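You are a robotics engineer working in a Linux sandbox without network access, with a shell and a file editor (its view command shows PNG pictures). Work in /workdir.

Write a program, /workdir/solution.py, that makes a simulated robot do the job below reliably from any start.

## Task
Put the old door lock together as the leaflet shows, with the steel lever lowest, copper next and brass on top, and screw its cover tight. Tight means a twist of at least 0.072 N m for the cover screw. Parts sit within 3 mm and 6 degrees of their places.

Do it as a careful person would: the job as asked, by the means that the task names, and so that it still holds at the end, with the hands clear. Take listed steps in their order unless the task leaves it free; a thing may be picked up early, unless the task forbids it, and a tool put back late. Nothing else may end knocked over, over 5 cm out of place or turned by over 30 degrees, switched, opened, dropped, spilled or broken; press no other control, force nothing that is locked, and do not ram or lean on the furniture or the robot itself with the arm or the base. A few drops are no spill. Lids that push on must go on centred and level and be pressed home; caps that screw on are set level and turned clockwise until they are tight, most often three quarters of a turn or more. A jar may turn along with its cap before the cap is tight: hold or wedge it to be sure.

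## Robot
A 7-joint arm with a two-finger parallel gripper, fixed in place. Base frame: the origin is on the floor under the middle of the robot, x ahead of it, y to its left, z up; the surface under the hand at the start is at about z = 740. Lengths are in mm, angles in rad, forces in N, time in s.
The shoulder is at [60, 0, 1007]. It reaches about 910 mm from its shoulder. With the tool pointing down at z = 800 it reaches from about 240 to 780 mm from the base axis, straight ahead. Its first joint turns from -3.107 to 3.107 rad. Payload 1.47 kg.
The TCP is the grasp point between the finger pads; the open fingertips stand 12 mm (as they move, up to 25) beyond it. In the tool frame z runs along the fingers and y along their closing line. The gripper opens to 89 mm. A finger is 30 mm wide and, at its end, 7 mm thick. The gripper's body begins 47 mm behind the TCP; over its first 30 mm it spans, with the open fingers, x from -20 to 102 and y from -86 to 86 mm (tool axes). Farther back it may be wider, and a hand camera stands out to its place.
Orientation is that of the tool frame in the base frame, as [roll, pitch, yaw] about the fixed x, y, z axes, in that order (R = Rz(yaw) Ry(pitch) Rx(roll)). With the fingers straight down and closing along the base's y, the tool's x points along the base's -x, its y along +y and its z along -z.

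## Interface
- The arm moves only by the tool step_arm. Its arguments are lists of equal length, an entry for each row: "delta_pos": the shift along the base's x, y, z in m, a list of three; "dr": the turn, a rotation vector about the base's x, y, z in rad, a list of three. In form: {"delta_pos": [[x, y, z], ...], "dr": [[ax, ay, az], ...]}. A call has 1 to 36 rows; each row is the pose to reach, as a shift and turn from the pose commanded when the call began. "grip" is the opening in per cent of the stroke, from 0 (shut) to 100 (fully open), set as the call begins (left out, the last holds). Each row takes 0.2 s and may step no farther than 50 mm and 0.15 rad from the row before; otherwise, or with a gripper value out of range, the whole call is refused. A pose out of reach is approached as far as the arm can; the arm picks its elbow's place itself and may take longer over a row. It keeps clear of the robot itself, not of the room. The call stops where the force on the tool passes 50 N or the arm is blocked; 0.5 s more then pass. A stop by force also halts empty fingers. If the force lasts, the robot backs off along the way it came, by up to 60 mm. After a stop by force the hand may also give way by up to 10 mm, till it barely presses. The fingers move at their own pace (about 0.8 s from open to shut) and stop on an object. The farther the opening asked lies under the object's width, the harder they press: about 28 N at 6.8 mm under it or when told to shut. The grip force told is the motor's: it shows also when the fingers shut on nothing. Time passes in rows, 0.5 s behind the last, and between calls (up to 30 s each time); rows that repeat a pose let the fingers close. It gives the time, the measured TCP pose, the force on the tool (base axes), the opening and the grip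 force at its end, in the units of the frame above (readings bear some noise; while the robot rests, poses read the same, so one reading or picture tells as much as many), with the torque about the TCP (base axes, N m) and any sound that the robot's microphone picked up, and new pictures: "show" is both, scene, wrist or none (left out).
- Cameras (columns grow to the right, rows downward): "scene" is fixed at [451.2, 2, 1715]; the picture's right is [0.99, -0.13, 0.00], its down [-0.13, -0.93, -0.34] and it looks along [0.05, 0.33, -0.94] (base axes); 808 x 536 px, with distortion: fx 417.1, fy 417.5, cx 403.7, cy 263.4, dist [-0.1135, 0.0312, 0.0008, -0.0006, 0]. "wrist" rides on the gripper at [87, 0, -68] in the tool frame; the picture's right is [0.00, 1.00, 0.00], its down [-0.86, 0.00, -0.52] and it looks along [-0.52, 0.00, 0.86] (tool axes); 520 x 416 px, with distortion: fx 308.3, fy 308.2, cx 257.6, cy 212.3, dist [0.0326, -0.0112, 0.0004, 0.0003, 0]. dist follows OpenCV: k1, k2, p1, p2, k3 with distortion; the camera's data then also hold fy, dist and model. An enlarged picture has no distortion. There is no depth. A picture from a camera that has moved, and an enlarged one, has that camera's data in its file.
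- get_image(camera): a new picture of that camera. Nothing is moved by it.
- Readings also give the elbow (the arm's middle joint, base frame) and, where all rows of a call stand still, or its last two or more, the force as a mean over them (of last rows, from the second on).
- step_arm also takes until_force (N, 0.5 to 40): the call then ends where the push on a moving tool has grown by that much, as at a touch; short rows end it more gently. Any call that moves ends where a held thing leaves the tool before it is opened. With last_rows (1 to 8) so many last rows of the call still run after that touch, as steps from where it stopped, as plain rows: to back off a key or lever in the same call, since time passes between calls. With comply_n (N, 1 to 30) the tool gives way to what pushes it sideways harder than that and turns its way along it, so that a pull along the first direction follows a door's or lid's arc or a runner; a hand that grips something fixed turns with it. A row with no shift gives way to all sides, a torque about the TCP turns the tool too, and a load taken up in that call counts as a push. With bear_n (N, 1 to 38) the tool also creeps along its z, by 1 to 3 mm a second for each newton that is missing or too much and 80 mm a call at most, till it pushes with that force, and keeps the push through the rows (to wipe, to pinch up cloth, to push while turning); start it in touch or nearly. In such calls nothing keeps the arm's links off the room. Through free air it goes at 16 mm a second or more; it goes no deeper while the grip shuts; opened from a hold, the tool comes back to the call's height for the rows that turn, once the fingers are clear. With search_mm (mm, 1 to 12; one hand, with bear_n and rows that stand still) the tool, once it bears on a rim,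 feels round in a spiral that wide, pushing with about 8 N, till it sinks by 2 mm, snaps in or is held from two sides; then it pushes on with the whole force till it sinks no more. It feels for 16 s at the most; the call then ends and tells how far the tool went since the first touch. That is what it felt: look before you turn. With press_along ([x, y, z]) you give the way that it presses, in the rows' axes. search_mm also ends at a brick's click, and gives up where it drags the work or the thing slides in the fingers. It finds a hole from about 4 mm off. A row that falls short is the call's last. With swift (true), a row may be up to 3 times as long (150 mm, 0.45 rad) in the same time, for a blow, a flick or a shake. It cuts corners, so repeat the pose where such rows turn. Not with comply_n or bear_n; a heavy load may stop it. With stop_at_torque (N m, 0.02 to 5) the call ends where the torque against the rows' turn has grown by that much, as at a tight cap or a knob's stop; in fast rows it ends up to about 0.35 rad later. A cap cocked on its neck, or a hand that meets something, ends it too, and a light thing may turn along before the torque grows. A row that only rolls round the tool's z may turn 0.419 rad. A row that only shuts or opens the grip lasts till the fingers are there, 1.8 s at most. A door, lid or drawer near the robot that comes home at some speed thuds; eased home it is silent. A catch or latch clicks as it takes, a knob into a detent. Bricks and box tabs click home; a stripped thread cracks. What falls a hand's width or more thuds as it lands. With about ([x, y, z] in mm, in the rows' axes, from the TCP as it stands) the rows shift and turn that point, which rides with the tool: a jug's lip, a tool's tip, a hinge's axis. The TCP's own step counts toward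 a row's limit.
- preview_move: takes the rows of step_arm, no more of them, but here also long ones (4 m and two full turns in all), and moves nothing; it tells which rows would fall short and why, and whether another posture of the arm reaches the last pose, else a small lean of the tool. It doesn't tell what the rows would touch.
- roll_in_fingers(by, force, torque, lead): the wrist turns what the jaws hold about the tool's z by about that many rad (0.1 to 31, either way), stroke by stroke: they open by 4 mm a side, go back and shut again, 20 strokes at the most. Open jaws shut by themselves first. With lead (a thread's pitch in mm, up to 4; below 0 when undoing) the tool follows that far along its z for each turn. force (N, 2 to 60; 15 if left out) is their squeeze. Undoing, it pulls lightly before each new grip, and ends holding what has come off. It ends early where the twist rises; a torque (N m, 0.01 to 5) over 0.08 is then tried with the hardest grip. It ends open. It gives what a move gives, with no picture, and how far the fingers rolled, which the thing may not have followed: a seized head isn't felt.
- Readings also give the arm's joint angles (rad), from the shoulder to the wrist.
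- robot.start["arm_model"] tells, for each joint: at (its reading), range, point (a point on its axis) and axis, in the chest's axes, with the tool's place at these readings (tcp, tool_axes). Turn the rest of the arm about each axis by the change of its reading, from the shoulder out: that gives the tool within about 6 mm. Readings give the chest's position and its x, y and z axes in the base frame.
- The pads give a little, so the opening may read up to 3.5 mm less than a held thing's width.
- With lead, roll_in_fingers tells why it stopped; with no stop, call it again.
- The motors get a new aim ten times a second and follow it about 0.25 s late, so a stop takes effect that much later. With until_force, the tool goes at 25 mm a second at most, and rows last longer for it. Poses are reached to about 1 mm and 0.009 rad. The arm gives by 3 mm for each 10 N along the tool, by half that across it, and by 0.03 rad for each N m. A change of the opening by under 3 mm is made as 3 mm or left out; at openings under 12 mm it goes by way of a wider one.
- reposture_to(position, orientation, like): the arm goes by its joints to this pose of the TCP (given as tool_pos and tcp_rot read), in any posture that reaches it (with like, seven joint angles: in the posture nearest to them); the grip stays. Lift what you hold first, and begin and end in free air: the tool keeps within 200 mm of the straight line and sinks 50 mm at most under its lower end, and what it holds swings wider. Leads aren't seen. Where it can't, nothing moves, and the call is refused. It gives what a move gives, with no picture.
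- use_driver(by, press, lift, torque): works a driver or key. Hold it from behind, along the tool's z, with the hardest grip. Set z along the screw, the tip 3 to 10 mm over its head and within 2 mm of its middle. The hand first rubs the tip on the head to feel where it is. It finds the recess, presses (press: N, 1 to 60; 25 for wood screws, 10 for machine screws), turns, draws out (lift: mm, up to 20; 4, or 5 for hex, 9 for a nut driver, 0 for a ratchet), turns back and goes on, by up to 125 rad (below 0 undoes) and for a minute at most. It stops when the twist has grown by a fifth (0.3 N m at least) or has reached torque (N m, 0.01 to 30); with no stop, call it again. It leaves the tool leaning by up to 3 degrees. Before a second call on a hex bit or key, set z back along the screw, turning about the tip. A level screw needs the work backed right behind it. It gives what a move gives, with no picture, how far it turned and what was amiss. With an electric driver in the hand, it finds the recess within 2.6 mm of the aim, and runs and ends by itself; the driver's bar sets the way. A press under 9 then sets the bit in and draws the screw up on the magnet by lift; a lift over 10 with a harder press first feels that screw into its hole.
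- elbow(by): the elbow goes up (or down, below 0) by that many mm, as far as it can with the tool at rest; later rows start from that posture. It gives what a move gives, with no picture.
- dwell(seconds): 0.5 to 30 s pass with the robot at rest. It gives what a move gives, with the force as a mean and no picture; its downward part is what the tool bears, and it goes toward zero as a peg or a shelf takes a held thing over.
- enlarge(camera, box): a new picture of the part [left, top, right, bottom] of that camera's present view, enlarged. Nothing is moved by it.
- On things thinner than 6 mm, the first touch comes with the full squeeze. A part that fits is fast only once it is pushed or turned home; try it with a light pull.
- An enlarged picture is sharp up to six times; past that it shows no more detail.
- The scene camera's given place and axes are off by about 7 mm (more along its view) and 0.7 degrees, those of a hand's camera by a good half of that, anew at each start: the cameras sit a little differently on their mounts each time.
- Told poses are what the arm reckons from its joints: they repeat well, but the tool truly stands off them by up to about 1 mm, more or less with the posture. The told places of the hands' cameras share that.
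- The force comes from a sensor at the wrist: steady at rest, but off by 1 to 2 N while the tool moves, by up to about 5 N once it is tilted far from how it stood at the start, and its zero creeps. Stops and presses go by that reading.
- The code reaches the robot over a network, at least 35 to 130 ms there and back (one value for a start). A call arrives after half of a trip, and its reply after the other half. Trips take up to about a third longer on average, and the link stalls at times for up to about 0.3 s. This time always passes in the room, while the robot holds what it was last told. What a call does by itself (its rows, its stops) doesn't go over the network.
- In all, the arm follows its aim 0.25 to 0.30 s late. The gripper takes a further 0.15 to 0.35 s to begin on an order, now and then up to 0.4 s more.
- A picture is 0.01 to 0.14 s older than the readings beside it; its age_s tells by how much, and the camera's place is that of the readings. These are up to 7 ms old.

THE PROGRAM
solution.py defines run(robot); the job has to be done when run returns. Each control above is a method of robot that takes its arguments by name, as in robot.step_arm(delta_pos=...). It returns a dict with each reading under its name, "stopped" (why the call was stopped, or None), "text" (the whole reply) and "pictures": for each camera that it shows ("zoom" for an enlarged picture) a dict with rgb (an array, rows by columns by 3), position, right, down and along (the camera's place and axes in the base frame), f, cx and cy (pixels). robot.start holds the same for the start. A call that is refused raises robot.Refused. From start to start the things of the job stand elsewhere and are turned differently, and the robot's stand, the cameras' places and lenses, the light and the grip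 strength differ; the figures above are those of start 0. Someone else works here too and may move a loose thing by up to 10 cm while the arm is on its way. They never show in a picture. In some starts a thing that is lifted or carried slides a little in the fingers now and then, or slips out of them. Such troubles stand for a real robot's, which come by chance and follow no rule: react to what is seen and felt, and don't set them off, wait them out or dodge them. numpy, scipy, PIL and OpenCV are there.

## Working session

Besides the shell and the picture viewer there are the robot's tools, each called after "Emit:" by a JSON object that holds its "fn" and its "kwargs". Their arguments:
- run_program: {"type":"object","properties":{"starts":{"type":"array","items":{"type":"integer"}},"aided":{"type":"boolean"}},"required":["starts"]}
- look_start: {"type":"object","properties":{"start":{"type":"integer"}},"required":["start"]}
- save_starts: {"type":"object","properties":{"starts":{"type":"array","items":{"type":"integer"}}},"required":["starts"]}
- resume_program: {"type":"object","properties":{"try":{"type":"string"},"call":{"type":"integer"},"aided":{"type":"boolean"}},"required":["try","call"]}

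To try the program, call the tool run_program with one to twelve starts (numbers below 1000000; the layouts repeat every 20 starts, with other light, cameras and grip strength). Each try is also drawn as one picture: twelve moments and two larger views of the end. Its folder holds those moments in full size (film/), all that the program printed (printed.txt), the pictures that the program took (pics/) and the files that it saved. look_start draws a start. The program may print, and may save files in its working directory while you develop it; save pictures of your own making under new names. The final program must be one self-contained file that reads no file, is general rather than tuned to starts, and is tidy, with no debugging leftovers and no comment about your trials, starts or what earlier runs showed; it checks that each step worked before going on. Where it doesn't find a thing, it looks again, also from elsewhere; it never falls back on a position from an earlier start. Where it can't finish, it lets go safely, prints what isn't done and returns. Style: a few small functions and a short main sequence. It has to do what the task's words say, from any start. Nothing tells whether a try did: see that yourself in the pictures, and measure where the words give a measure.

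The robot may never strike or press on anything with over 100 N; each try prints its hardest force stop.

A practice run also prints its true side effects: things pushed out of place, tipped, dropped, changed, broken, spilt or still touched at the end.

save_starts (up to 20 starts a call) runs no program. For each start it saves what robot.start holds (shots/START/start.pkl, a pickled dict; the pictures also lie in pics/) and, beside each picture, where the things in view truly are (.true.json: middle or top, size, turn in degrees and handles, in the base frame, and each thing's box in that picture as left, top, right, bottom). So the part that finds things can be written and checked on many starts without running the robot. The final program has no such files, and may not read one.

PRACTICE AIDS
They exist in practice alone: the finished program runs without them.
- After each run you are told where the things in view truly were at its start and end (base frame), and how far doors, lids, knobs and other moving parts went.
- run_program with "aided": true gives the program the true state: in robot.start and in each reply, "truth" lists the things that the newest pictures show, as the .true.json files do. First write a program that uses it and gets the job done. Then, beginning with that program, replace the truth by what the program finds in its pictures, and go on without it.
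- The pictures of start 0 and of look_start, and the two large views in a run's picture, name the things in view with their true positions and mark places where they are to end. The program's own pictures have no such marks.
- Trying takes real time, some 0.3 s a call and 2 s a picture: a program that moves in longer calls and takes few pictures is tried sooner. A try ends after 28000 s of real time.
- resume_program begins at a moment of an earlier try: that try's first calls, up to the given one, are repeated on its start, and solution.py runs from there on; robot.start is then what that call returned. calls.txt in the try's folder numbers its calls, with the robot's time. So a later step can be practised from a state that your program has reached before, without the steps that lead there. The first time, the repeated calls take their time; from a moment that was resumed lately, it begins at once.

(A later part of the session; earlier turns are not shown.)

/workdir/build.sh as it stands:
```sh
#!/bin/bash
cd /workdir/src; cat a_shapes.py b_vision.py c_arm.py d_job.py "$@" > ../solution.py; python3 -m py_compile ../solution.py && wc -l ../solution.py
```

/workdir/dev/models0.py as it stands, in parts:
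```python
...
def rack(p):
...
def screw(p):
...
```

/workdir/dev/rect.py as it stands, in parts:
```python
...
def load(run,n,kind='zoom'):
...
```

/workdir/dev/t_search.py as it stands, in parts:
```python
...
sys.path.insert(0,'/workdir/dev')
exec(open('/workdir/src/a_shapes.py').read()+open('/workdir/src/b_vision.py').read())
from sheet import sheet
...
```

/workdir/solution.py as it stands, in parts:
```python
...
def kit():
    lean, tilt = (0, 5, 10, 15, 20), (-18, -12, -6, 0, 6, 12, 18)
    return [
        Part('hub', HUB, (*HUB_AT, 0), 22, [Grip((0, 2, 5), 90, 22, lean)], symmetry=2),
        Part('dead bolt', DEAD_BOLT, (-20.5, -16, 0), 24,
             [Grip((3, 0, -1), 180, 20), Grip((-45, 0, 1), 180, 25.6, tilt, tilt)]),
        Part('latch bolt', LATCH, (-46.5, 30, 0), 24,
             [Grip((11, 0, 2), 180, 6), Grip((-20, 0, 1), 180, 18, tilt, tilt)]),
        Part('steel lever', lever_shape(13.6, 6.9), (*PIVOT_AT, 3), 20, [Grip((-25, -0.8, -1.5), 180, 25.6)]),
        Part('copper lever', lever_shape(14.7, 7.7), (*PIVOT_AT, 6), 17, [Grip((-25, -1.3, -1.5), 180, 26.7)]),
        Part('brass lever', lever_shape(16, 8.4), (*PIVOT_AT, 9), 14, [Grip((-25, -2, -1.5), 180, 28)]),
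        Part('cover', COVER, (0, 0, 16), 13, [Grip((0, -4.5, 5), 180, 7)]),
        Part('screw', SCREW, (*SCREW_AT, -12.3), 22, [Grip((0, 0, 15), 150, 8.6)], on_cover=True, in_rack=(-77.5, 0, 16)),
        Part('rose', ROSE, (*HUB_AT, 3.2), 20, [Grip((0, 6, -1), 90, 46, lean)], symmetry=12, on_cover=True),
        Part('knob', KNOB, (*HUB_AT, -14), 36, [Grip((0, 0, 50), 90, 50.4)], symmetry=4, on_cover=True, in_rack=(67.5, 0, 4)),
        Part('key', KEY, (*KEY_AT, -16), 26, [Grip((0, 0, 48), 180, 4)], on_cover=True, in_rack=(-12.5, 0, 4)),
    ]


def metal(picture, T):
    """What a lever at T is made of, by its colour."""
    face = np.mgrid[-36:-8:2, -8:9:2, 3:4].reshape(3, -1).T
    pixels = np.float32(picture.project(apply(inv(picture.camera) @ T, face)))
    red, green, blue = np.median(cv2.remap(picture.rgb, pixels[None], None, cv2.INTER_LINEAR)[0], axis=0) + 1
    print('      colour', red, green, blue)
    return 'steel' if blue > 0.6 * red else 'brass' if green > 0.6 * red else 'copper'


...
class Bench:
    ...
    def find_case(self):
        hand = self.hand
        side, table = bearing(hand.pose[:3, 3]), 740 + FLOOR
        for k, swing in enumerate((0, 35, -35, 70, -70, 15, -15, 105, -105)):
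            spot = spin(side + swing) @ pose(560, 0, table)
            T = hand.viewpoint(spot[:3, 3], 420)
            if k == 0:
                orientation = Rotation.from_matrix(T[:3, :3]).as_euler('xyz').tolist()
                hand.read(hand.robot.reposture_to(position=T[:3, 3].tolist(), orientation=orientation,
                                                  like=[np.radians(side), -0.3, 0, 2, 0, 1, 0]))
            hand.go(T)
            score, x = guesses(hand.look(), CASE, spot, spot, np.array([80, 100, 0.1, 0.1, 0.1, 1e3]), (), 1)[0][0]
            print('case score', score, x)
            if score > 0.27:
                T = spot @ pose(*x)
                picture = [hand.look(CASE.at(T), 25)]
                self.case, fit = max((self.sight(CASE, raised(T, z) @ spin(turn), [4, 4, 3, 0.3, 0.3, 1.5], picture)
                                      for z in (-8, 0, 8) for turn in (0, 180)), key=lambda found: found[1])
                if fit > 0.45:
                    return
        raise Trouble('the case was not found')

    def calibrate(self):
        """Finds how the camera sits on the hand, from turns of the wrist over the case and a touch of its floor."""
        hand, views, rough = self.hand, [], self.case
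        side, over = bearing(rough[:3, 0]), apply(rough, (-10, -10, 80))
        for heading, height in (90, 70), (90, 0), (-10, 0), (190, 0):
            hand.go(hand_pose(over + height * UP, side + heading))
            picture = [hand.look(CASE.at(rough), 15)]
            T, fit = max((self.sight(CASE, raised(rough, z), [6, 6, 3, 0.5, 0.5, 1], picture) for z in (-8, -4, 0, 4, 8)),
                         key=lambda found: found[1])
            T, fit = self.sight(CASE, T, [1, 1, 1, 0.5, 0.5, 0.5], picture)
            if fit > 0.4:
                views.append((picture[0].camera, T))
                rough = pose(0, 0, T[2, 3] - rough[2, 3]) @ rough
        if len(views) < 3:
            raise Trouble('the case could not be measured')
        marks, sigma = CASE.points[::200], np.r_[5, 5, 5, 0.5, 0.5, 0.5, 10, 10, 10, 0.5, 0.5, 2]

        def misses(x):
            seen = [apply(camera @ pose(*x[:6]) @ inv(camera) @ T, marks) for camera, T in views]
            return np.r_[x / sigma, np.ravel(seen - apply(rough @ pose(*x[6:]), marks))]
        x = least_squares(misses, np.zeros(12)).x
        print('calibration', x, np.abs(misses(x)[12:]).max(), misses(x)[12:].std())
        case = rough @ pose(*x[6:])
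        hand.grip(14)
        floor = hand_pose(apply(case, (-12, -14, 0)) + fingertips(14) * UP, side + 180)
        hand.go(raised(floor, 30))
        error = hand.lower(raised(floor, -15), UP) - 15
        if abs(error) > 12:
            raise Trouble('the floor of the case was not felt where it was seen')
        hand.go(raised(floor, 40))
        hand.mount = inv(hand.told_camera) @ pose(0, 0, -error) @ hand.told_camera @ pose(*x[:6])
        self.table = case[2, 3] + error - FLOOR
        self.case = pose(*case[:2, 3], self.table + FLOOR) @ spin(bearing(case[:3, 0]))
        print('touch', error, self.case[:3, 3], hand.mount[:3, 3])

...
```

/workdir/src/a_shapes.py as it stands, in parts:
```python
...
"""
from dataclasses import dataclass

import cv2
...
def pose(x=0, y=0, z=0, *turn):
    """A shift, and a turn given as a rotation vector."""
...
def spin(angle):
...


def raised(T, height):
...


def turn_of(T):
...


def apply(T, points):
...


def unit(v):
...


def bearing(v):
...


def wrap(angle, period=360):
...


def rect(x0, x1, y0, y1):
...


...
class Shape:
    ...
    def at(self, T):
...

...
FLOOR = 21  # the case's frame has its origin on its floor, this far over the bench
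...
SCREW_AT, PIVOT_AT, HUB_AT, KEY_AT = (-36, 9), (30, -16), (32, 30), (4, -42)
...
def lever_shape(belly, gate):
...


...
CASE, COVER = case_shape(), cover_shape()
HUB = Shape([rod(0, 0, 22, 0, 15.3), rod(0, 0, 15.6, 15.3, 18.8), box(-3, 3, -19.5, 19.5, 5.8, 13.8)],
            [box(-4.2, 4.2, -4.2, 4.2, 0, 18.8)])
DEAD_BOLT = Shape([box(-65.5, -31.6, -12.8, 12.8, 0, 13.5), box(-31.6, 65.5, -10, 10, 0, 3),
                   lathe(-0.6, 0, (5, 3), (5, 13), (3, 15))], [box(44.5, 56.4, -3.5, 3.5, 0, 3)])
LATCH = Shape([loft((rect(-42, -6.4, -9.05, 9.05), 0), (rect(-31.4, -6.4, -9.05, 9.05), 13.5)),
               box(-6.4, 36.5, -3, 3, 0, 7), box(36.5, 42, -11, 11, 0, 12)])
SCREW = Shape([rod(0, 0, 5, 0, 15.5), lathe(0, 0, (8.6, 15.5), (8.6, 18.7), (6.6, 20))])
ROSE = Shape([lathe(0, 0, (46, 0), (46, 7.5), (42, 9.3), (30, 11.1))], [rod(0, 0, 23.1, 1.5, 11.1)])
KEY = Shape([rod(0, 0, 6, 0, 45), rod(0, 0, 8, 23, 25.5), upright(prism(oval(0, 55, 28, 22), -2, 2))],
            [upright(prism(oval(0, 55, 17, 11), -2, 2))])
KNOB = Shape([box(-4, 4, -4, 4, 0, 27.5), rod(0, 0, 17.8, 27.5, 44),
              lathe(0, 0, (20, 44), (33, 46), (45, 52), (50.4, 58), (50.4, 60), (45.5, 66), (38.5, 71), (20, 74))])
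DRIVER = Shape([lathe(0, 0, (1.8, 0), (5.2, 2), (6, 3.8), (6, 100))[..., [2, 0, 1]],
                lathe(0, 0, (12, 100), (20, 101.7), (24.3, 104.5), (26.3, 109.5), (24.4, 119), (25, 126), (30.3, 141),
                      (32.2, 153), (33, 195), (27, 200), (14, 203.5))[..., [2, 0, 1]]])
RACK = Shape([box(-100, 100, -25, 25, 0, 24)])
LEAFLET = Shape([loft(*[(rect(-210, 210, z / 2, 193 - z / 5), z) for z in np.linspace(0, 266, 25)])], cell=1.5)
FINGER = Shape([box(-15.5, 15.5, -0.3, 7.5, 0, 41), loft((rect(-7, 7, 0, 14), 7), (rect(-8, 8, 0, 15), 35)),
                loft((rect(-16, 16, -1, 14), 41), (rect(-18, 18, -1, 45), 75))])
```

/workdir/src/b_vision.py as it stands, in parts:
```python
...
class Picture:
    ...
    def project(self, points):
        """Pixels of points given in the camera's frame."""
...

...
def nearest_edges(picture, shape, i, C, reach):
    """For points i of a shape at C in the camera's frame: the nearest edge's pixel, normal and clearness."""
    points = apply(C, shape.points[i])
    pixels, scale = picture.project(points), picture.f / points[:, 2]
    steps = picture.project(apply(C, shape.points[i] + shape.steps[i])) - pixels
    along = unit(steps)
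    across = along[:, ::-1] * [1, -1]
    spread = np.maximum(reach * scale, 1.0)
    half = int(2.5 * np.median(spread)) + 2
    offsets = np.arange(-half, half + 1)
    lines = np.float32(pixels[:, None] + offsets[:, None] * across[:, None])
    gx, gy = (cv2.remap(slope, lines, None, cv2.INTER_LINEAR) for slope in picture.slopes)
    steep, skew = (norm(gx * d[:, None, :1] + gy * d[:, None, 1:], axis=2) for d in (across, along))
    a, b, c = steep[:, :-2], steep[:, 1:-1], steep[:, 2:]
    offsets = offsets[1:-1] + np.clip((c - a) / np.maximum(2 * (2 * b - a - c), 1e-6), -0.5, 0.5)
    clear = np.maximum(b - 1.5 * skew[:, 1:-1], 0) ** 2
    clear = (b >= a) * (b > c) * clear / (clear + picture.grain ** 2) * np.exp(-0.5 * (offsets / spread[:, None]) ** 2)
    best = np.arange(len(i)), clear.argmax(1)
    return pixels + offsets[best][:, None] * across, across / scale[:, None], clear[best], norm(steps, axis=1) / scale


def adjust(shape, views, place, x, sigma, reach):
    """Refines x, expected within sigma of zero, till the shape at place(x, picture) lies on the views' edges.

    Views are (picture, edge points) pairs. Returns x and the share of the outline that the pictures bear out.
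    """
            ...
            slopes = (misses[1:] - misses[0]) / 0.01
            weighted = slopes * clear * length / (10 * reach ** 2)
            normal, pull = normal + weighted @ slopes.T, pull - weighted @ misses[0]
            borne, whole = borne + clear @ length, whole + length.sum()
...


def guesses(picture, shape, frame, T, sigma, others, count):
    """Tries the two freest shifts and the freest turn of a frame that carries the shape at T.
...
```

View /workdir/pics/a.png

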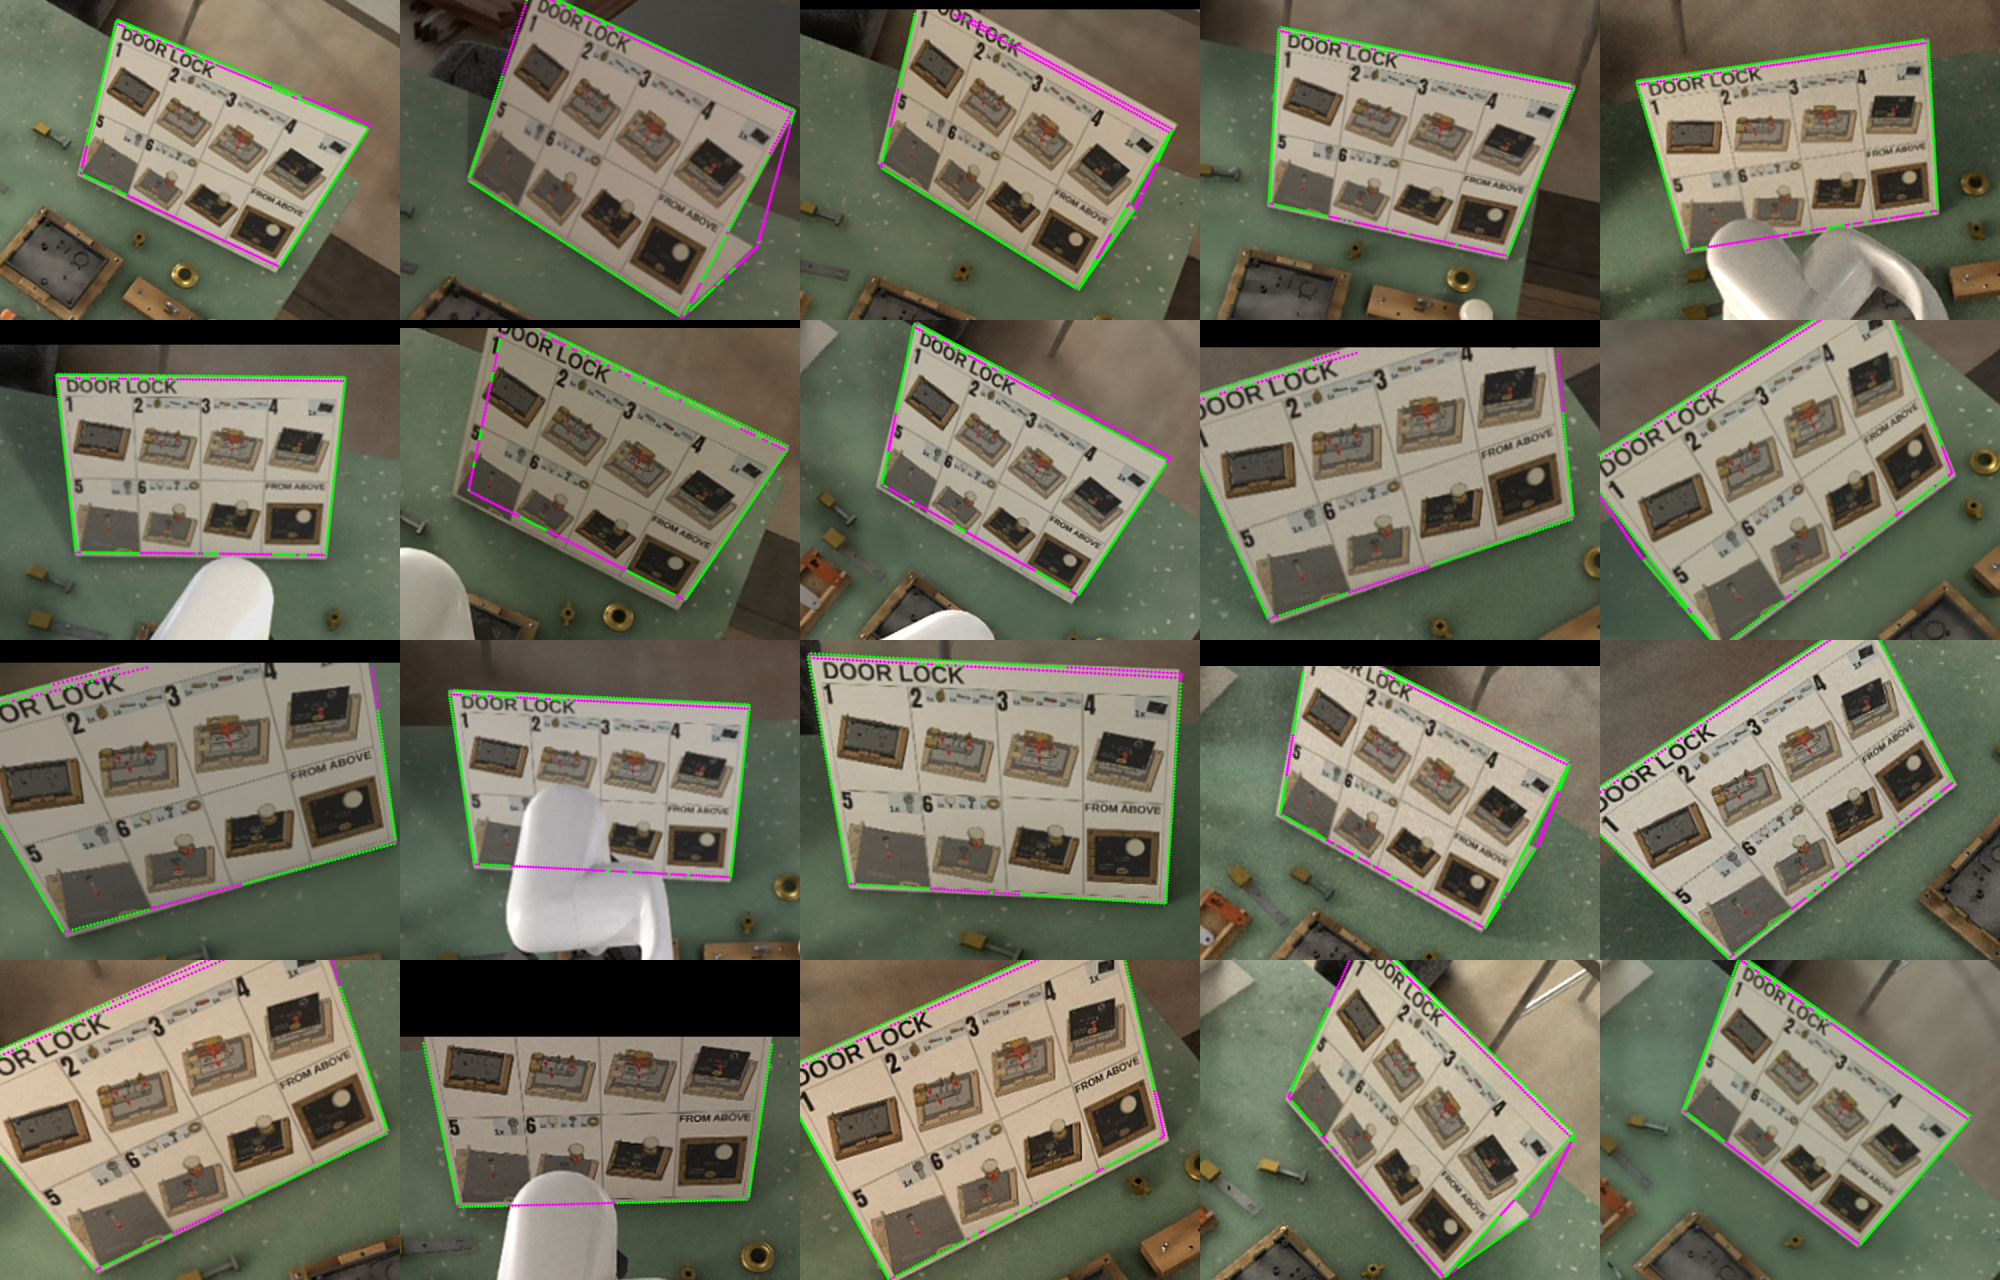

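```bash
cd /workdir
python3 - <<'E'
p='/workdir/src/a_shapes.py'; s=open(p).read()
s=s.replace("rect(-210, 210, z / 2, 193 - z / 5)","rect(-210, 210, 0.52 * z, 193 - z / 5)")
s=s.replace("from dataclasses import dataclass\n","from dataclasses import dataclass, field\nfrom itertools import product\n")
open(p,'w').write(s)
p='/workdir/src/b_vision.py'; s=open(p).read()
s=s.replace('''    """For points i of a shape at C in the camera's frame: the nearest edge's pixel, normal and clearness."""''','''    """For points i of a shape at C in the camera's frame: the nearest edge's pixel, normal, clearness and length."""''')
s=s.replace("            weighted = slopes * clear * length / (10 * reach ** 2)\n","            weighted = slopes * clear * length / (10 * np.maximum(reach, norm(across, axis=1)) ** 2)\n")
open(p,'w').write(s)
E
cat > src/c_arm.py <<'E'


# ---------------------------------------------------------------- the hand

DOWN = pose(0, 0, 0, 180, 0, 0)
UP = np.array([0.0, 0.0, 1.0])
STROKE = 89.0


class Trouble(Exception):
    """A step did not work."""


def hand_pose(point, heading, lean=(0, 0, 0)):
    """The tool pointing down with its camera toward heading, then leant by a level rotation vector."""
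    return pose(*point, *lean) @ spin(heading) @ DOWN


def lean_of(T):
    axis = np.cross(-UP, T[:3, 2])
    return unit(axis) * np.degrees(np.arctan2(norm(axis), -T[2, 2]))


def heading_of(T):
    return bearing((pose(0, 0, 0, *-lean_of(T)) @ T)[:3, 0])


def wrist_roll(T):
    """The camera's side, counted from the side away from the robot; the wrist cannot pass 180."""
    return wrap(heading_of(T) - bearing(T[:3, 3]))


def path(start, goal, pace):
    """Poses pace mm apart on a straight line, with the wrist turning the way that its joint allows."""
    shift, lean = (goal - start)[:3, 3], lean_of(goal) - lean_of(start)
    roll = wrist_roll(goal) - wrist_roll(start) + wrap(bearing(goal[:3, 3]) - bearing(start[:3, 3]))
    count = int(max(norm(shift) / pace, (abs(roll) + norm(lean)) / 7)) + 1
    return [hand_pose(start[:3, 3] + share * shift, heading_of(start) + share * roll, lean_of(start) + share * lean)
            for share in np.linspace(0, 1, count + 1)[1:]]


def fingertips(width):
    """How far the fingertips stand beyond the TCP; they swing on 60 mm links."""
    return np.sqrt(60 ** 2 - (width / 2 - 7) ** 2) - 35.1


def hand_boxes(width):
    """The room that fingers, links, body and camera take, as pairs of corners in the tool's frame."""
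    gap, tip = width / 2, fingertips(width)
    right = np.array([[(-15, gap, tip - 41), (15, gap + 7, tip)], [(-6, gap, tip - 41), (6, gap + 13, tip - 7)],
                      [(-20, 0, -77), (20, max(65, gap + 42), tip - 45)], [(-20, 0, -77), (102, 25, -47)],
                      [(-45, 0, -200), (102, 50, -77)]])
    return np.sort(np.concatenate([right, right * [1, -1, 1]]), axis=1)


def clash(T, boxes, points, margin):
    """How many of the points lie in or near boxes carried at T."""
    points = apply(inv(T), points)
    return sum(((points > low - margin) & (points < high + margin)).all(1).sum() for low, high in boxes)


def bottom(T, boxes):
    """The height of the lowest corner of boxes carried at T."""
    return T[2, 3] + (np.array(boxes) * T[2, :3]).min(1).sum(1).min()


class Hand:
    def __init__(self, robot):
        self.robot, self.mount = robot, np.eye(4)
        self.read(robot.start)
        start = Picture(robot.start['pictures']['wrist'], self.mount)
        self.told_camera, self.lens = inv(self.pose) @ start.camera, start.lens
        self.size = np.array(start.rgb.shape[1::-1])
        self.shoulder = np.add(robot.start['chest position'], robot.start['arm_model']['point'][1])

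    def read(self, reply):
        """Takes in a reply; tells whether its call ran to the end."""
        self.reply, self.width = reply, reply['width']
        self.pose = pose(*reply['tool_pos'], *Rotation.from_euler('xyz', reply['tcp_rot']).as_rotvec(degrees=True))
        return not reply['stopped']

    def reaches(self, T):
        wrist = apply(inv(T), self.shoulder) + [0, 0, 247]
        return np.hypot(norm(wrist[:2]) - 76, wrist[2]) < 638 and abs(wrist_roll(T)) < 160

    def follow(self, poses, **options):
        """Runs through poses as seen from the measured one; tells whether nothing stopped the hand."""
        origin = self.pose
        for k in range(0, len(poses), 30):
            rows = poses[k:k + 30]
            shifts = [((T - origin)[:3, 3] / 1000).tolist() for T in rows]
            turns = [np.radians(turn_of(T @ inv(origin))).tolist() for T in rows]
            if not self.read(self.robot.step_arm(delta_pos=shifts, dr=turns, **options)):
                return False
            origin = rows[-1]
        return True

    def run_along(self, poses):
        if not self.follow(poses + poses[-1:] * 2):
            raise Trouble(self.reply['stopped'])

    def go(self, goal, pace=30):
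        self.run_along(path(self.pose, goal, pace))

    def rise(self, height):
        self.go(raised(self.pose, height), pace=8)

    def settle(self, goal):
        """Goes to a pose and corrects what the readings show to be left over."""
        for _ in range(5):
            self.go(goal, pace=10)
            left = inv(goal) @ self.pose
            if norm(left[:2, 3]) < 0.2 and abs(left[2, 3]) < 0.4 and norm(turn_of(left)) < 0.2:
                break

    def lower(self, goal, beyond=0, up=UP):
        """Comes down the line through goal till it touches, at most so far beyond; returns the way left to goal."""
        start = (self.pose - goal)[:3, 3] @ up
        for height in np.linspace(start, -beyond, int(abs(start + beyond) / 9) + 2)[1:]:
            if not self.follow(path(self.pose, pose(*height * up) @ goal, 2), until_force=4):
                break
        return (self.pose - goal)[:3, 3] @ up

    def turn(self, angle, **options):
        """Turns clockwise, as seen from above."""
        shares = np.r_[np.linspace(0, 1, int(abs(angle) / 8) + 2)[1:], 1, 1]
        turns = np.outer(shares, -UP * np.radians(angle))
        if not self.read(self.robot.step_arm(delta_pos=(0 * turns).tolist(), dr=turns.tolist(), **options)):
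            raise Trouble(self.reply['stopped'])

    def grip(self, width):
        self.follow([self.pose] * 6, grip=float(np.clip(width / STROKE * 100, 0, 100)))

    def fingers(self):
        return [(FINGER, self.pose @ spin(side) @ pose(0, self.width / 2, fingertips(self.width), 0, 180, 0))
                for side in (0, 180)]

    def look(self, points=None, margin=0.0):
        """A picture that frames the points with margin mm about them, or the camera's whole view."""
        low, high = np.zeros(2), self.size
        if points is not None:
            seen = apply(inv(self.pose @ self.told_camera @ self.mount), points)
            depth = np.maximum(seen[:, 2:], 20)
            pixels = np.clip((seen / depth @ self.lens.T)[:, :2], 0, self.size)
            span = np.ptp(pixels, axis=0) + 2 * margin * self.lens[0, 0] / depth.mean()
            half = self.size * np.clip((span / self.size).max(), 1 / 6, 1) / 2
            middle = np.clip((pixels.min(0) + pixels.max(0)) / 2, half, self.size - half)
            low, high = middle - half, middle + half
        reply = self.robot.enlarge(camera='wrist', box=[int(v) for v in (*low, *high)])
        return Picture(reply['pictures']['zoom'], self.mount)

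    def viewpoint(self, target, distance):
        """The pose that has the camera straight over the target, with the fingers out of the way."""
        T = hand_pose((0, 0, 0), bearing(target)) @ pose(0, 0, 0, 0, 24, 0)
        T[:3, 3] = target + distance * UP - T[:3, :3] @ self.told_camera[:3, 3]
        return T
E
cat > src/d_job.py <<'E'


# ---------------------------------------------------------------- the things on the bench

LEAN, TILT = (0, 5, 10, 15, 20), (-18, -12, -6, 0, 6, 12, 18)


@dataclass
class Grip:
    tips: tuple            # where on the thing the fingertips go
    heading: float         # the camera's side, in the thing's frame
    width: float           # between the pads
    pitches: tuple = (0,)
    rolls: tuple = (0,)

    @property
    def opening(self):
        return self.width + 9

    def hand(self, pitch, roll):
        """The tool's pose in the thing's frame; a leaning hand stands higher, for its fingers' corners."""
        lift = np.abs(np.sin(np.radians([pitch, roll]))) @ [15, self.opening / 2 + 7]
        return (hand_pose(self.tips + lift * UP, self.heading) @ pose(0, 0, 0, roll, 0, 0)
                @ pose(0, 0, 0, 0, pitch, 0) @ pose(0, 0, -fingertips(self.width)))


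@dataclass(eq=False)
class Thing:
    name: str
    shape: Shape
    grips: list = ()       # the first is the one to work with; a second only serves to fetch it nearer
    base: 'Thing' = None   # what it goes into
    seat: tuple = None     # its place there
    hover: float = 20      # the height over its seat from which it is let down
    slack: float = 2.5     # the height over its seat at which it may be let go
    symmetry: int = 1
    lies: tuple = (0, 0, 0)  # how it lies on the bench
    in_rack: tuple = None
    pose: np.ndarray = None
    home: np.ndarray = None
    blocked: list = field(default_factory=list)

    def points(self):
        return self.shape.at(self.pose)


def lock_parts(case):
    """The parts in the leaflet's order."""
    cover = Thing('cover', COVER, [Grip((0, -4.5, 5), 180, 7)], case, (0, 0, 16.5), hover=13)
    levers = [Thing(f'{name} lever', lever_shape(belly, gate), [Grip((-25, 6 - belly / 2, -1.5), 180, 12 + belly)],
                    case, (*PIVOT_AT, z), hover=23 - z, slack=2, lies=(0, 0, 14))
              for name, belly, gate, z in (('steel', 13.6, 6.9, 3), ('copper', 14.7, 7.7, 6), ('brass', 16, 8.4, 9))]
    return [
        Thing('hub', HUB, [Grip((0, 2, 5), 90, 22, LEAN)], case, (*HUB_AT, 0), hover=22, symmetry=2),
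        Thing('dead bolt', DEAD_BOLT, [Grip((3, 0, -1), 180, 20), Grip((-45, 0, 1), 180, 25.6, TILT, TILT)],
              case, (-20.5, -16, 0), hover=24),
        Thing('latch bolt', LATCH, [Grip((11, 0, 2), 180, 6), Grip((-20, 0, 1), 180, 18, TILT, TILT)],
              case, (-46.5, 30, 0), hover=24, slack=8.5),
        *levers, cover,
        Thing('screw', SCREW, [Grip((0, 0, 15), 150, 8.6)], cover, (*SCREW_AT, -8), hover=18, in_rack=(-77.5, 0, 16)),
        Thing('rose', ROSE, [Grip((0, 6, -1), 90, 46, LEAN)], cover, (*HUB_AT, 3.2), symmetry=12),
        Thing('knob', KNOB, [Grip((0, 0, 50), 90, 50.4)], cover, (*HUB_AT, -13.3), hover=35, symmetry=4,
              in_rack=(67.5, 0, 4)),
        Thing('key', KEY, [Grip((0, 0, 48), 180, 4)], cover, (*KEY_AT, -16), hover=26, in_rack=(-12.5, 0, 4))]


def metal(picture, T):
    """What a lever at T is made of, by its colour."""
    face = np.mgrid[-36:-8:2, -8:9:2, 3:4].reshape(3, -1).T
    pixels = np.float32(picture.project(apply(inv(picture.camera) @ T, face)))
    red, green, blue = np.median(cv2.remap(picture.rgb, pixels[None], None, cv2.INTER_LINEAR)[0], axis=0) + 1
    return 'steel' if blue > 0.6 * red else 'brass' if green > 0.6 * red else 'copper'


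def best(fits):
    return max(fits, key=lambda found: found[1])


# ---------------------------------------------------------------- finding and carrying them

SPOTS = (-210, 130), (-210, -70), (0, -140), (240, -90), (240, 130), (20, 150)  # looked at, about the case


class Bench:
    def __init__(self, robot):
        self.hand, self.table, self.load, self.held = Hand(robot), 740, None, None
        self.case, self.rack, self.leaflet = Thing('case', CASE), Thing('rack', RACK), Thing('leaflet', LEAFLET)
        self.driver = Thing('screwdriver', DRIVER, [Grip((148, 0, -13), 180, 33, (60, 55), (0, 8, -8))],
                            lies=(0, 0, 7.5, 0, -2.7, 0))
        self.parts = lock_parts(self.case)
        self.things = [self.case, self.leaflet, self.rack, self.driver, *self.parts]

    def known(self, but):
        return [thing for thing in self.things if thing.pose is not None and thing is not but]

    def obstacles(self, but):
        return np.concatenate([thing.points() for thing in self.known(but)])

    def sight(self, thing, T, sigma, pictures=None, frame=None):
        """Where a thing expected at T is seen, past the others and the fingers, and how well it fits."""
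        pictures = pictures or [self.hand.look(thing.shape.at(T), 3 + 2 * max(sigma[:3]))]
        others = [(other.shape, other.pose) for other in self.known(thing)] + self.hand.fingers()
        return locate(pictures, thing.shape, T, sigma, others, frame)

    def travel(self, goal):
        """Up, across and down, no higher than the hand and its load need to clear all that is known."""
        hand, points = self.hand, self.obstacles(self.load)
        bodies = [(np.eye(4), hand_boxes(hand.width))]
        if self.load:
            bodies.append((self.held, [(self.load.shape.low, self.load.shape.high)]))

        def across(height, pace):
            return [raised(T, max(0, *(height - bottom(T @ body, boxes) for body, boxes in bodies)))
                    for T in [hand.pose] + path(hand.pose, goal, pace)]
        for height in self.table + np.arange(45, 300, 10):
            if not any(clash(T @ body, boxes, points, 5) for T in across(height, 12) for body, boxes in bodies):
                break
        way = across(height, 30)
        hand.run_along(path(hand.pose, way[0], 15) + way + path(way[-1], goal, 15))

    def find_case(self):
        """Looks down at the bench, first ahead and then to the sides, until the case shows."""
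        hand, side = self.hand, bearing(self.hand.pose[:3, 3])
        for swing in 0, 35, -35, 70, -70, 15, -15, 105, -105:
            spot = spin(side + swing) @ pose(560, 0, self.table + FLOOR)
            T = hand.viewpoint(spot[:3, 3], 420)
            if swing == 0:
                hand.read(hand.robot.reposture_to(position=T[:3, 3].tolist(), like=[np.radians(side), -0.3, 0, 2, 0, 1, 0],
                                                  orientation=Rotation.from_matrix(T[:3, :3]).as_euler('xyz').tolist()))
            hand.go(T)
            score, x = guesses(hand.look(), CASE, spot, spot, np.array([80, 100, 0.1, 0.1, 0.1, 1e3]), (), 1)[0][0]
            if score > 0.27:
                T = spot @ pose(*x)
                close = [hand.look(CASE.at(T), 25)]
                T, fit = best(self.sight(self.case, raised(T, z) @ spin(turn), [4, 4, 3, 0.3, 0.3, 1.5], close)
                              for z in (-8, 0, 8) for turn in (0, 180))
                if fit > 0.45:
                    return T
        raise Trouble('the case was not found')

    def calibrate(self, rough):
        """Finds how the camera sits on the hand, from turns of the wrist over the case and a touch of its floor."""
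        hand, views = self.hand, []
        side, over = bearing(rough[:3, 0]), apply(rough, (-10, -10, 80))
        for heading, height in (90, 70), (90, 0), (-10, 0), (190, 0):
            hand.go(hand_pose(over + height * UP, side + heading))
            close = [hand.look(CASE.at(rough), 15)]
            T, _ = best(self.sight(self.case, raised(rough, z), [6, 6, 3, 0.5, 0.5, 1], close) for z in (-8, -4, 0, 4, 8))
            T, fit = self.sight(self.case, T, [1, 1, 1, 0.5, 0.5, 0.5], close)
            if fit > 0.4:
                views.append((close[0].camera, T))
                rough = raised(rough, (T - rough)[2, 3])
        if len(views) < 3:
            raise Trouble('the case could not be measured')
        marks, sigma = CASE.points[::200], np.r_[5, 5, 5, 0.5, 0.5, 0.5, 10, 10, 10, 0.5, 0.5, 2]

        def misses(x):
            seen = [apply(camera @ pose(*x[:6]) @ inv(camera) @ T, marks) for camera, T in views]
            return np.r_[x / sigma, np.ravel(seen - apply(rough @ pose(*x[6:]), marks))]
        x = least_squares(misses, np.zeros(12)).x
        case = rough @ pose(*x[6:])
        floor = hand_pose(apply(case, (-12, -14, 0)) + fingertips(14) * UP, side + 180)
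        hand.grip(14)
        hand.go(raised(floor, 30))
        error = hand.lower(floor, beyond=15)
        hand.rise(40)
        if abs(error) > 12:
            raise Trouble('the floor of the case was not felt where it was seen')
        hand.mount = inv(hand.told_camera) @ pose(0, 0, -error) @ hand.told_camera @ pose(*x[:6])
        self.table = case[2, 3] + error - FLOOR
        self.case.pose = pose(*case[:2, 3], self.table + FLOOR) @ spin(bearing(case[:3, 0]))

    def look_over(self, place, distance):
        """A picture from straight over a place about the case, and that place's frame on the bench."""
        spot = self.case.pose @ pose(*place, -FLOOR)
        self.travel(self.hand.viewpoint(spot[:3, 3], distance))
        if self.hand.width < STROKE - 5:
            self.hand.grip(STROKE)
        return self.hand.look(), spot

    def find_leaflet(self):
        """The leaflet leans behind the case, where the hand has to keep clear of it."""
        for distance in 420, 500:
            picture, spot = self.look_over((0, 170), distance)
            T, fit = self.sight(self.leaflet, spot @ pose(0, 35), [70, 25, 0.1, 0, 0, 7], [picture], spot @ pose(0, 35))
            if fit > 0.3:
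                self.leaflet.pose = T
                break

    def candidates(self, thing, picture, spot):
        """The poses near a spot, clear of other things, that a closer look bears out for the thing."""
        shape, lying = thing.shape, pose(*-thing.shape.middle[:2]) @ pose(*thing.lies)
        for score, x in guesses(picture, shape, spot, spot @ lying, np.array([75, 60, 0.1, 0.1, 0.1, 1e3]), (), 4)[0]:
            place = spot @ pose(*x)
            taken = any(clash(other.pose, [(other.shape.low, other.shape.high)], [place[:3, 3] + 8 * UP], 0)
                        for other in self.known(thing))
            if score > 0.28 and not taken:
                close = [self.hand.look(shape.at(place @ lying), 15)]
                T, fit = best(self.sight(thing, place @ spin(turn) @ lying, [2.5, 2.5, 1, 0.5, 0.5, 3], close)
                              for turn in (0, 180))
                if 'lever' not in thing.name or thing.name.startswith(metal(close[0], T)):
                    yield T, fit

    def survey(self, wanted, first=()):
        """Looks over the bench about the case until the wanted things are clearly seen."""
        fits = {self.rack if thing.in_rack else thing: 0.45 for thing in wanted}
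        for thing in *wanted, *fits:
            thing.pose = None
        for place in *first, *SPOTS:
            missing = sorted((thing for thing in fits if fits[thing] < 0.6), key=lambda thing: -thing.shape.radius)
            if missing:
                picture, spot = self.look_over(place, 300)
            for thing in missing:
                for T, fit in self.candidates(thing, picture, spot):
                    if fit > fits[thing]:
                        thing.pose, fits[thing] = T, fit
                    if fit > 0.6:
                        break
        if self.rack.pose is not None:
            outward = self.rack.pose[:3, 0] @ (self.rack.pose - self.case.pose)[:3, 3] > 0
            for thing in wanted:
                if thing.in_rack:
                    thing.pose = self.rack.pose @ spin(0 if outward else 180) @ pose(*thing.in_rack)

    def plan(self, thing):
        """The plainest grip that the arm reaches, clear of other things and unlike those that were blocked."""
        points, options = self.obstacles(thing), []
        points = points[(norm(points - thing.pose[:3, 3], axis=1) < 300) & (points[:, 2] > self.table + 3)]
        for (rank, grip), turn in product(enumerate(thing.grips), np.arange(thing.symmetry) * 360 / thing.symmetry):
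            for pitch, roll in product(grip.pitches, grip.rolls):
                T, boxes = thing.pose @ spin(turn) @ grip.hand(pitch, roll), hand_boxes(grip.opening)
                if self.hand.reaches(T):
                    cost = 100 * rank + abs(pitch - grip.pitches[0] * (rank == 0)) + abs(roll) + abs(wrist_roll(T)) / 30
                    cost += 200 * np.log1p(clash(T, boxes, points, 1)) + 10 * np.log1p(clash(T, boxes, points, 6))
                    cost += sum(150 for B in thing.blocked if norm((B - T)[:3, 3]) + norm(turn_of(inv(B) @ T)) < 15)
                    options.append((cost, turn, grip, grip.hand(pitch, roll)))
        if not options:
            raise Trouble('it is out of reach')
        _, turn, grip, G = min(options, key=lambda option: option[0])
        thing.pose = thing.pose @ spin(turn)
        return grip, G

    def pick(self, thing):
        """Takes the thing up and returns the grip that holds it."""
        hand = self.hand
        if thing.pose is None:
            self.survey([thing])
            if thing.pose is None:
                raise Trouble('it was not found')
        grip, G = self.plan(thing)
        closing = (thing.pose @ G)[:3, 1]
        up, clear = unit(UP - closing * closing[2]), thing.shape.high[2] - grip.tips[2]
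        hand.grip(grip.opening)
        self.travel(pose(*up * (clear + 30)) @ thing.pose @ G)
        for doubt in 3, 1:
            tip = doubt * ('lever' in thing.name)
            T, fit = self.sight(thing, thing.pose, [doubt, doubt, 0.5 + tip / 3, tip, tip + 0.2, doubt])
            if fit < 0.4:
                self.survey([thing], [apply(inv(self.case.pose) @ thing.pose, thing.shape.middle)[:2]])
                raise Trouble('it was no longer where it had been seen')
            thing.pose = T
            hand.go(pose(*up * (clear + 6)) @ T @ G, pace=10)
        if hand.lower(T @ G, up=up) > 3.5:
            thing.blocked.append(T @ G)
            raise Trouble('something was in the way of the fingers')
        hand.grip(0)
        self.held = inv(hand.pose) @ T
        if abs(hand.width - grip.width) > 3:
            raise Trouble('the fingers did not shut on it')
        self.load, thing.home = thing, T if thing.home is None else thing.home
        hand.rise(40)
        self.measure()
        return grip

    def measure(self, *more):
        """Measures how the load sits in the fingers, in a new picture and any more; returns the new one."""
        hand, thing = self.hand, self.load
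        frame, T = hand.pose @ pose(0, 0, fingertips(hand.width) - 3), hand.pose @ self.held
        pictures = [hand.look(thing.shape.at(T), 10), *more]
        T, _ = best(self.sight(thing, T, [doubt, 1, doubt, 0.7, 1.5 * doubt, 1.5], pictures, frame) for doubt in (1, 4))
        thing.pose, fit = self.sight(thing, T, [1, 0.8, 0.5, 0.7, 1.2, 1.2], pictures, frame)
        if fit < 0.35 or hand.width < 1.5:
            raise Trouble('it is not in the fingers')
        self.held = inv(hand.pose) @ thing.pose
        return pictures[0]

    def aim(self, base):
        """Measures the load and what it goes into from one place, so that the camera's errors cancel."""
        picture = self.hand.look(base.points(), 12)
        T, fit = self.sight(base, base.pose, [0.7, 0.7, 0.4, 0.1, 0.1, 0.3], [picture, self.measure(picture)])
        return T if fit > 0.35 else base.pose

    def put(self, base, seat):
        """Lets the load down into its seat on the base, feeling for the way in where it is stopped, and lets go."""
        hand, thing = self.hand, self.load
        self.travel(raised(base.pose @ seat, thing.hover) @ inv(self.held))
        for _ in range(3):
            place = self.aim(base) @ seat
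            goal = place @ inv(self.held)
            hand.settle(raised(goal, thing.hover - 3))
            if hand.lower(goal, beyond=3) > thing.slack:
                hand.follow([hand.pose] * 10, bear_n=5, search_mm=2)
            if (hand.pose - goal)[2, 3] < thing.slack:
                self.let_go()
                return place
            hand.go(raised(goal, thing.hover), pace=8)
        raise Trouble('it does not go in')

    def let_go(self):
        """Opens the fingers a little and draws them up."""
        if self.load:
            self.load.pose, self.load = self.hand.pose @ self.held, None
        self.hand.grip(self.hand.width + 5)
        self.hand.rise(35)

    def check(self, thing, place, shift=2.5, turn=5):
        """Makes sure that the thing is seen in its place, if need be from elsewhere."""
        for doubt in 1, 3:
            T, fit = self.sight(thing, place, doubt * np.array([1, 1, 1, 1, 1, 2]))
            thing.pose = T if fit > 0.35 else thing.pose
            off = norm(apply(T, thing.shape.middle) - apply(place, thing.shape.middle))
            if fit > 0.35 and off < shift and norm(turn_of(inv(place) @ T)) < turn:
                return
            self.travel(self.hand.viewpoint(apply(place, thing.shape.middle), 220))
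        raise Trouble('it is not seen in its place')

    def free_strip(self, thing):
        """A pose behind the case at which the thing can be gripped from straight above."""
        points, room = self.obstacles(thing), [(thing.shape.low, thing.shape.high + 50 * UP)]
        return min((self.case.pose @ pose(x, 110, -FLOOR) for x in sorted(range(-60, 140, 20), key=abs)),
                   key=lambda T: clash(T, room, points, 16))

    def put_back(self):
        """Lays the load where it came from."""
        thing = self.load
        base = self.rack if thing.in_rack else self.case
        self.put(base, inv(base.pose) @ thing.home)

    def recover(self):
        """After a mishap: lays back what the hand still holds, and draws it clear."""
        try:
            if self.load:
                self.measure()
                return self.put_back()
        except Trouble:
            pass
        self.let_go()

    def handle(self, thing, use):
        """Takes the thing up and uses it; after a mishap it is taken anew."""
        for _ in range(7):
            try:
                if self.pick(thing) is thing.grips[0]:
                    return use(self, thing)
                thing.home = self.free_strip(thing)
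                self.put_back()
            except Trouble as trouble:
                print(f'Trying the {thing.name} again: {trouble}')
                self.recover()
        raise Trouble(f'the {thing.name} could not be handled')


# ---------------------------------------------------------------- the job

SEATED, PITCH = -12.3, 0.8  # the screw's tip under the cover once its head is down, and its thread
TIGHT = 0.2                 # N m; well over the 0.072 asked, for the wrist's sensor is noisy


def fit(bench, part):
    bench.check(part, bench.put(part.base, pose(*part.seat)))


def run_down(bench, screw):
    """Turns the screw in with the fingers, in short strokes that keep clear of the cover's rib."""
    hand, cover, stroke = bench.hand, screw.base, 68
    hand.grip(13)
    for _ in range(3):
        left = (screw.pose - cover.pose)[2, 3] - SEATED
        goal = cover.pose @ hand_pose((*SCREW_AT, 3.2 + fingertips(13)), 150 + stroke / 2)
        bench.travel(raised(goal, 20))
        goal[:2, 3] = bench.sight(screw, screw.pose, [1, 1, 0.3, 0, 0, 0])[0][:2, 3]
        hand.settle(raised(goal, 12))
        if hand.lower(goal, beyond=3) > 3:
            raise Trouble('the fingers do not get down beside the screw')
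        hand.settle(raised(pose(*(goal - hand.pose)[:2, 3]) @ hand.pose, 1.2))
        for _ in range(round((left + 0.6) / PITCH * 360 / stroke)):
            hand.grip(0)
            hand.turn(stroke)
            hand.grip(13)
            hand.turn(-stroke)
        hand.rise(20)
        screw.pose, seen = bench.sight(screw, cover.pose @ pose(*SCREW_AT, SEATED), [0.3, 0.3, 2, 0, 0, 0])
        if seen > 0.35 and (screw.pose - cover.pose)[2, 3] < SEATED + 1.2:
            return
    raise Trouble('the screw does not go down')


def sweep(bench, screw):
    """Sets the screwdriver on the screw and turns it as far as the arm can; returns the twist that was reached."""
    hand, heading = bench.hand, bearing(screw.pose[:3, 3]) + 150

    def over(T):
        return pose(*apply(T, (0, 0, 20))) @ spin(heading - 180) @ pose(0, 0, 0, 0, -90, 0) @ inv(bench.held)
    bench.travel(raised(over(screw.pose), 30))
    for height in 8, 5:
        goal = over(bench.aim(screw))
        hand.settle(raised(goal, height))
    zero, twist = hand.reply['moment'][2], 0
    hand.lower(goal, beyond=5)
    for _ in range(20):
        press = dict(bear_n=8, press_along=(-UP).tolist(), about=(hand.pose[:3, :3] @ bench.held[:3, 3]).tolist())
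        hand.turn(6, **press)
        twist = hand.reply['moment'][2] - zero
        if twist > TIGHT:
            hand.turn(0, **press)
            twist = hand.reply['moment'][2] - zero
            if twist > 0.8 * TIGHT:
                break
    hand.rise(20)
    return twist


def tighten(bench, screw):
    """Tightens the screw with the screwdriver and lays that back."""
    twists = [0]

    def use(bench, driver):
        while twists[-1] < 0.8 * TIGHT and len(twists) < 12:
            twists.append(sweep(bench, screw))
        bench.put_back()
        bench.check(driver, driver.home, shift=25, turn=180)
    run_down(bench, screw)
    bench.handle(bench.driver, use)
    if twists[-1] < 0.8 * TIGHT:
        raise Trouble('the screw does not get tight')
    print(f'The screw is tight, at {twists[-1]:.2f} N m.')


def run(robot):
    bench = Bench(robot)
    todo = list(bench.parts)
    try:
        bench.calibrate(bench.find_case())
        bench.find_leaflet()
        bench.survey([bench.driver, *bench.parts])
        for part in bench.parts:
            bench.handle(part, fit)
            if part.shape is SCREW:
                tighten(bench, part)
            todo.remove(part)
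        print('The lock is put together.')
    except (Trouble, robot.Refused) as trouble:
        print(f'Not done: {", ".join(part.name for part in todo)}; {trouble}')
        bench.recover()
    bench.hand.rise(120)
E
cat > src/debug.py <<'E'


# ================================================================ development only
import pickle, time, traceback
np.set_printoptions(precision=2, suppress=True, linewidth=200)
_locate, _run, LOG, _B = locate, run, [], []
SHAPES = {'CASE': CASE, 'COVER': COVER, 'HUB': HUB, 'DEAD_BOLT': DEAD_BOLT, 'LATCH': LATCH, 'SCREW': SCREW, 'ROSE': ROSE, 'KEY': KEY, 'KNOB': KNOB, 'RACK': RACK, 'DRIVER': DRIVER, 'FINGER': FINGER, 'LEAFLET': LEAFLET}
def _name(shape):
    for k, v in SHAPES.items():
        if v is shape: return k
    return 'LEVER%d' % round(-shape.low[1] - 1) if abs(shape.high[2] - 4) < .1 else 'X'
def _cf(T):
    c = _B[0].case.pose
    return T if c is None else inv(c) @ T
def locate(pictures, shape, T, sigma, others=(), frame=None):
    t = time.process_time()
    R, fit = _locate(pictures, shape, T, sigma, others, frame)
    n = len(LOG)
    LOG.append(dict(pictures=[(p.data, p.mount) for p in pictures], shape=_name(shape), T=T, sigma=sigma, others=[(_name(s), P) for s, P in others], frame=frame, R=R, fit=fit))
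    print(f'      [{n}] {_name(shape)} fit {fit:.2f} at {apply(_cf(R), shape.middle).round()} moved {apply(_cf(R), shape.middle) - apply(_cf(T), shape.middle)} {turn_of(inv(T) @ R)} {time.process_time() - t:.1f}s')
    return R, fit
_init = Picture.__init__
def _picture(self, data, mount):
    _init(self, data, mount)
    self.data, self.mount = dict(data, rgb=cv2.imencode('.jpg', data['rgb'], [cv2.IMWRITE_JPEG_QUALITY, 97, cv2.IMWRITE_JPEG_SAMPLING_FACTOR, cv2.IMWRITE_JPEG_SAMPLING_FACTOR_444])[1]), mount
Picture.__init__ = _picture
def _wrap(owner, name, before=None, after=None):
    f = getattr(owner, name) if owner else globals()[name]
    def g(*a, **k):
        if before: before(*a, **k)
        r = f(*a, **k)
        if after: after(r, *a, **k)
        return r
    setattr(owner, name, g) if owner else globals().__setitem__(name, g)
_N = [0]
def _st(h): r = h.reply; return f"t {r['time']} F {r['force']} M {r['moment']} w {r['width']}"
_wrap(Bench, '__init__', before=lambda s, r: _B.append(s))
_wrap(Hand, 'read', after=lambda r, h, reply: (not r and 'as much as was asked' not in reply['stopped'] and print('   STOP', reply['stopped'][:150], _st(h)), [print('   SOUND', l) for l in reply.get('text', '').split('\n') if l.startswith(('sound', 'heard'))]))
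_wrap(Hand, 'lower', after=lambda r, h, goal, **k: print(f'   lowered {r:.2f}', apply(inv(goal), h.pose[:3, 3])[:2], _st(h)))
_wrap(Hand, 'turn', after=lambda r, h, a, **k: k and print(f'   turn {a} tip', apply(inv(_B[0].parts[7].pose) @ h.pose, _B[0].held[:3, 3]), _st(h), h.reply['joint angles']))
_wrap(Bench, 'calibrate', after=lambda r, b, rough: print('calibrated', b.case.pose[:3, 3], round(bearing(b.case.pose[:3, 0]), 2), b.hand.mount[:3, 3], turn_of(b.hand.mount)))
_wrap(Bench, 'look_over', before=lambda b, p, d: print('  over', np.round(p), d))
_wrap(Bench, 'survey', after=lambda r, b, w, *a: [print('  found', t.name, None if t.pose is None else (apply(t.pose, t.shape.middle).round(), round(bearing(t.pose[:3, 0])))) for t in w])
_wrap(Bench, 'plan', after=lambda r, b, t: print('   plan', r[0].tips, 'lean', lean_of(r[1]), 'roll', round(wrist_roll(t.pose @ r[1])), 'clash', [int(clash(t.pose @ r[1], hand_boxes(r[0].opening), b.obstacles(t), m)) for m in (1, 6)]))
_wrap(Bench, 'pick', before=lambda b, t: print('== pick', t.name, b.hand.reply['time']))
_wrap(Bench, 'put', before=lambda b, base, seat: print('== put', b.load.name, b.hand.reply['time']))
_wrap(Bench, 'check', before=lambda b, t, *a, **k: print('   check'))
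_wrap(Bench, 'measure', before=lambda b, *a: _N.__setitem__(0, b.held), after=lambda r, b, *a: print('   held', apply(b.held, b.load.shape.middle) - apply(_N[0], b.load.shape.middle), turn_of(b.held @ inv(_N[0])), _st(b.hand)))
_wrap(None, 'run_down', before=lambda b, s: print('== run down', b.hand.reply['time']))
_wrap(None, 'sweep', before=lambda b, s: print('== sweep', b.hand.reply['time']))
_wrap(None, 'guesses', after=lambda r, p, shape, frame, T, sigma, o, c: sigma[5] > 500 and print('    guess', _name(shape), [(round(float(s), 2), *map(int, x[:2])) for s, x in r[0]]))
def _colour(r, picture, T):
    face = np.mgrid[-36:-8:2, -8:9:2, 3:4].reshape(3, -1).T
    c = np.median(cv2.remap(picture.rgb, np.float32(picture.project(apply(inv(picture.camera) @ T, face)))[None], None, cv2.INTER_LINEAR)[0], axis=0) + 1
    print('    colour', r, c, c[1:] / c[0])
_wrap(None, 'metal', after=_colour)
def run(robot):
    try:
        _run(robot)
    except Exception:
        print(traceback.format_exc())
    finally:
        pickle.dump(LOG, open('log.pkl', 'wb'))
E
./build.sh debug.py; python3 -m pyflakes solution.py 2>/dev/null | head
```

```text
1020 ../solution.py
```

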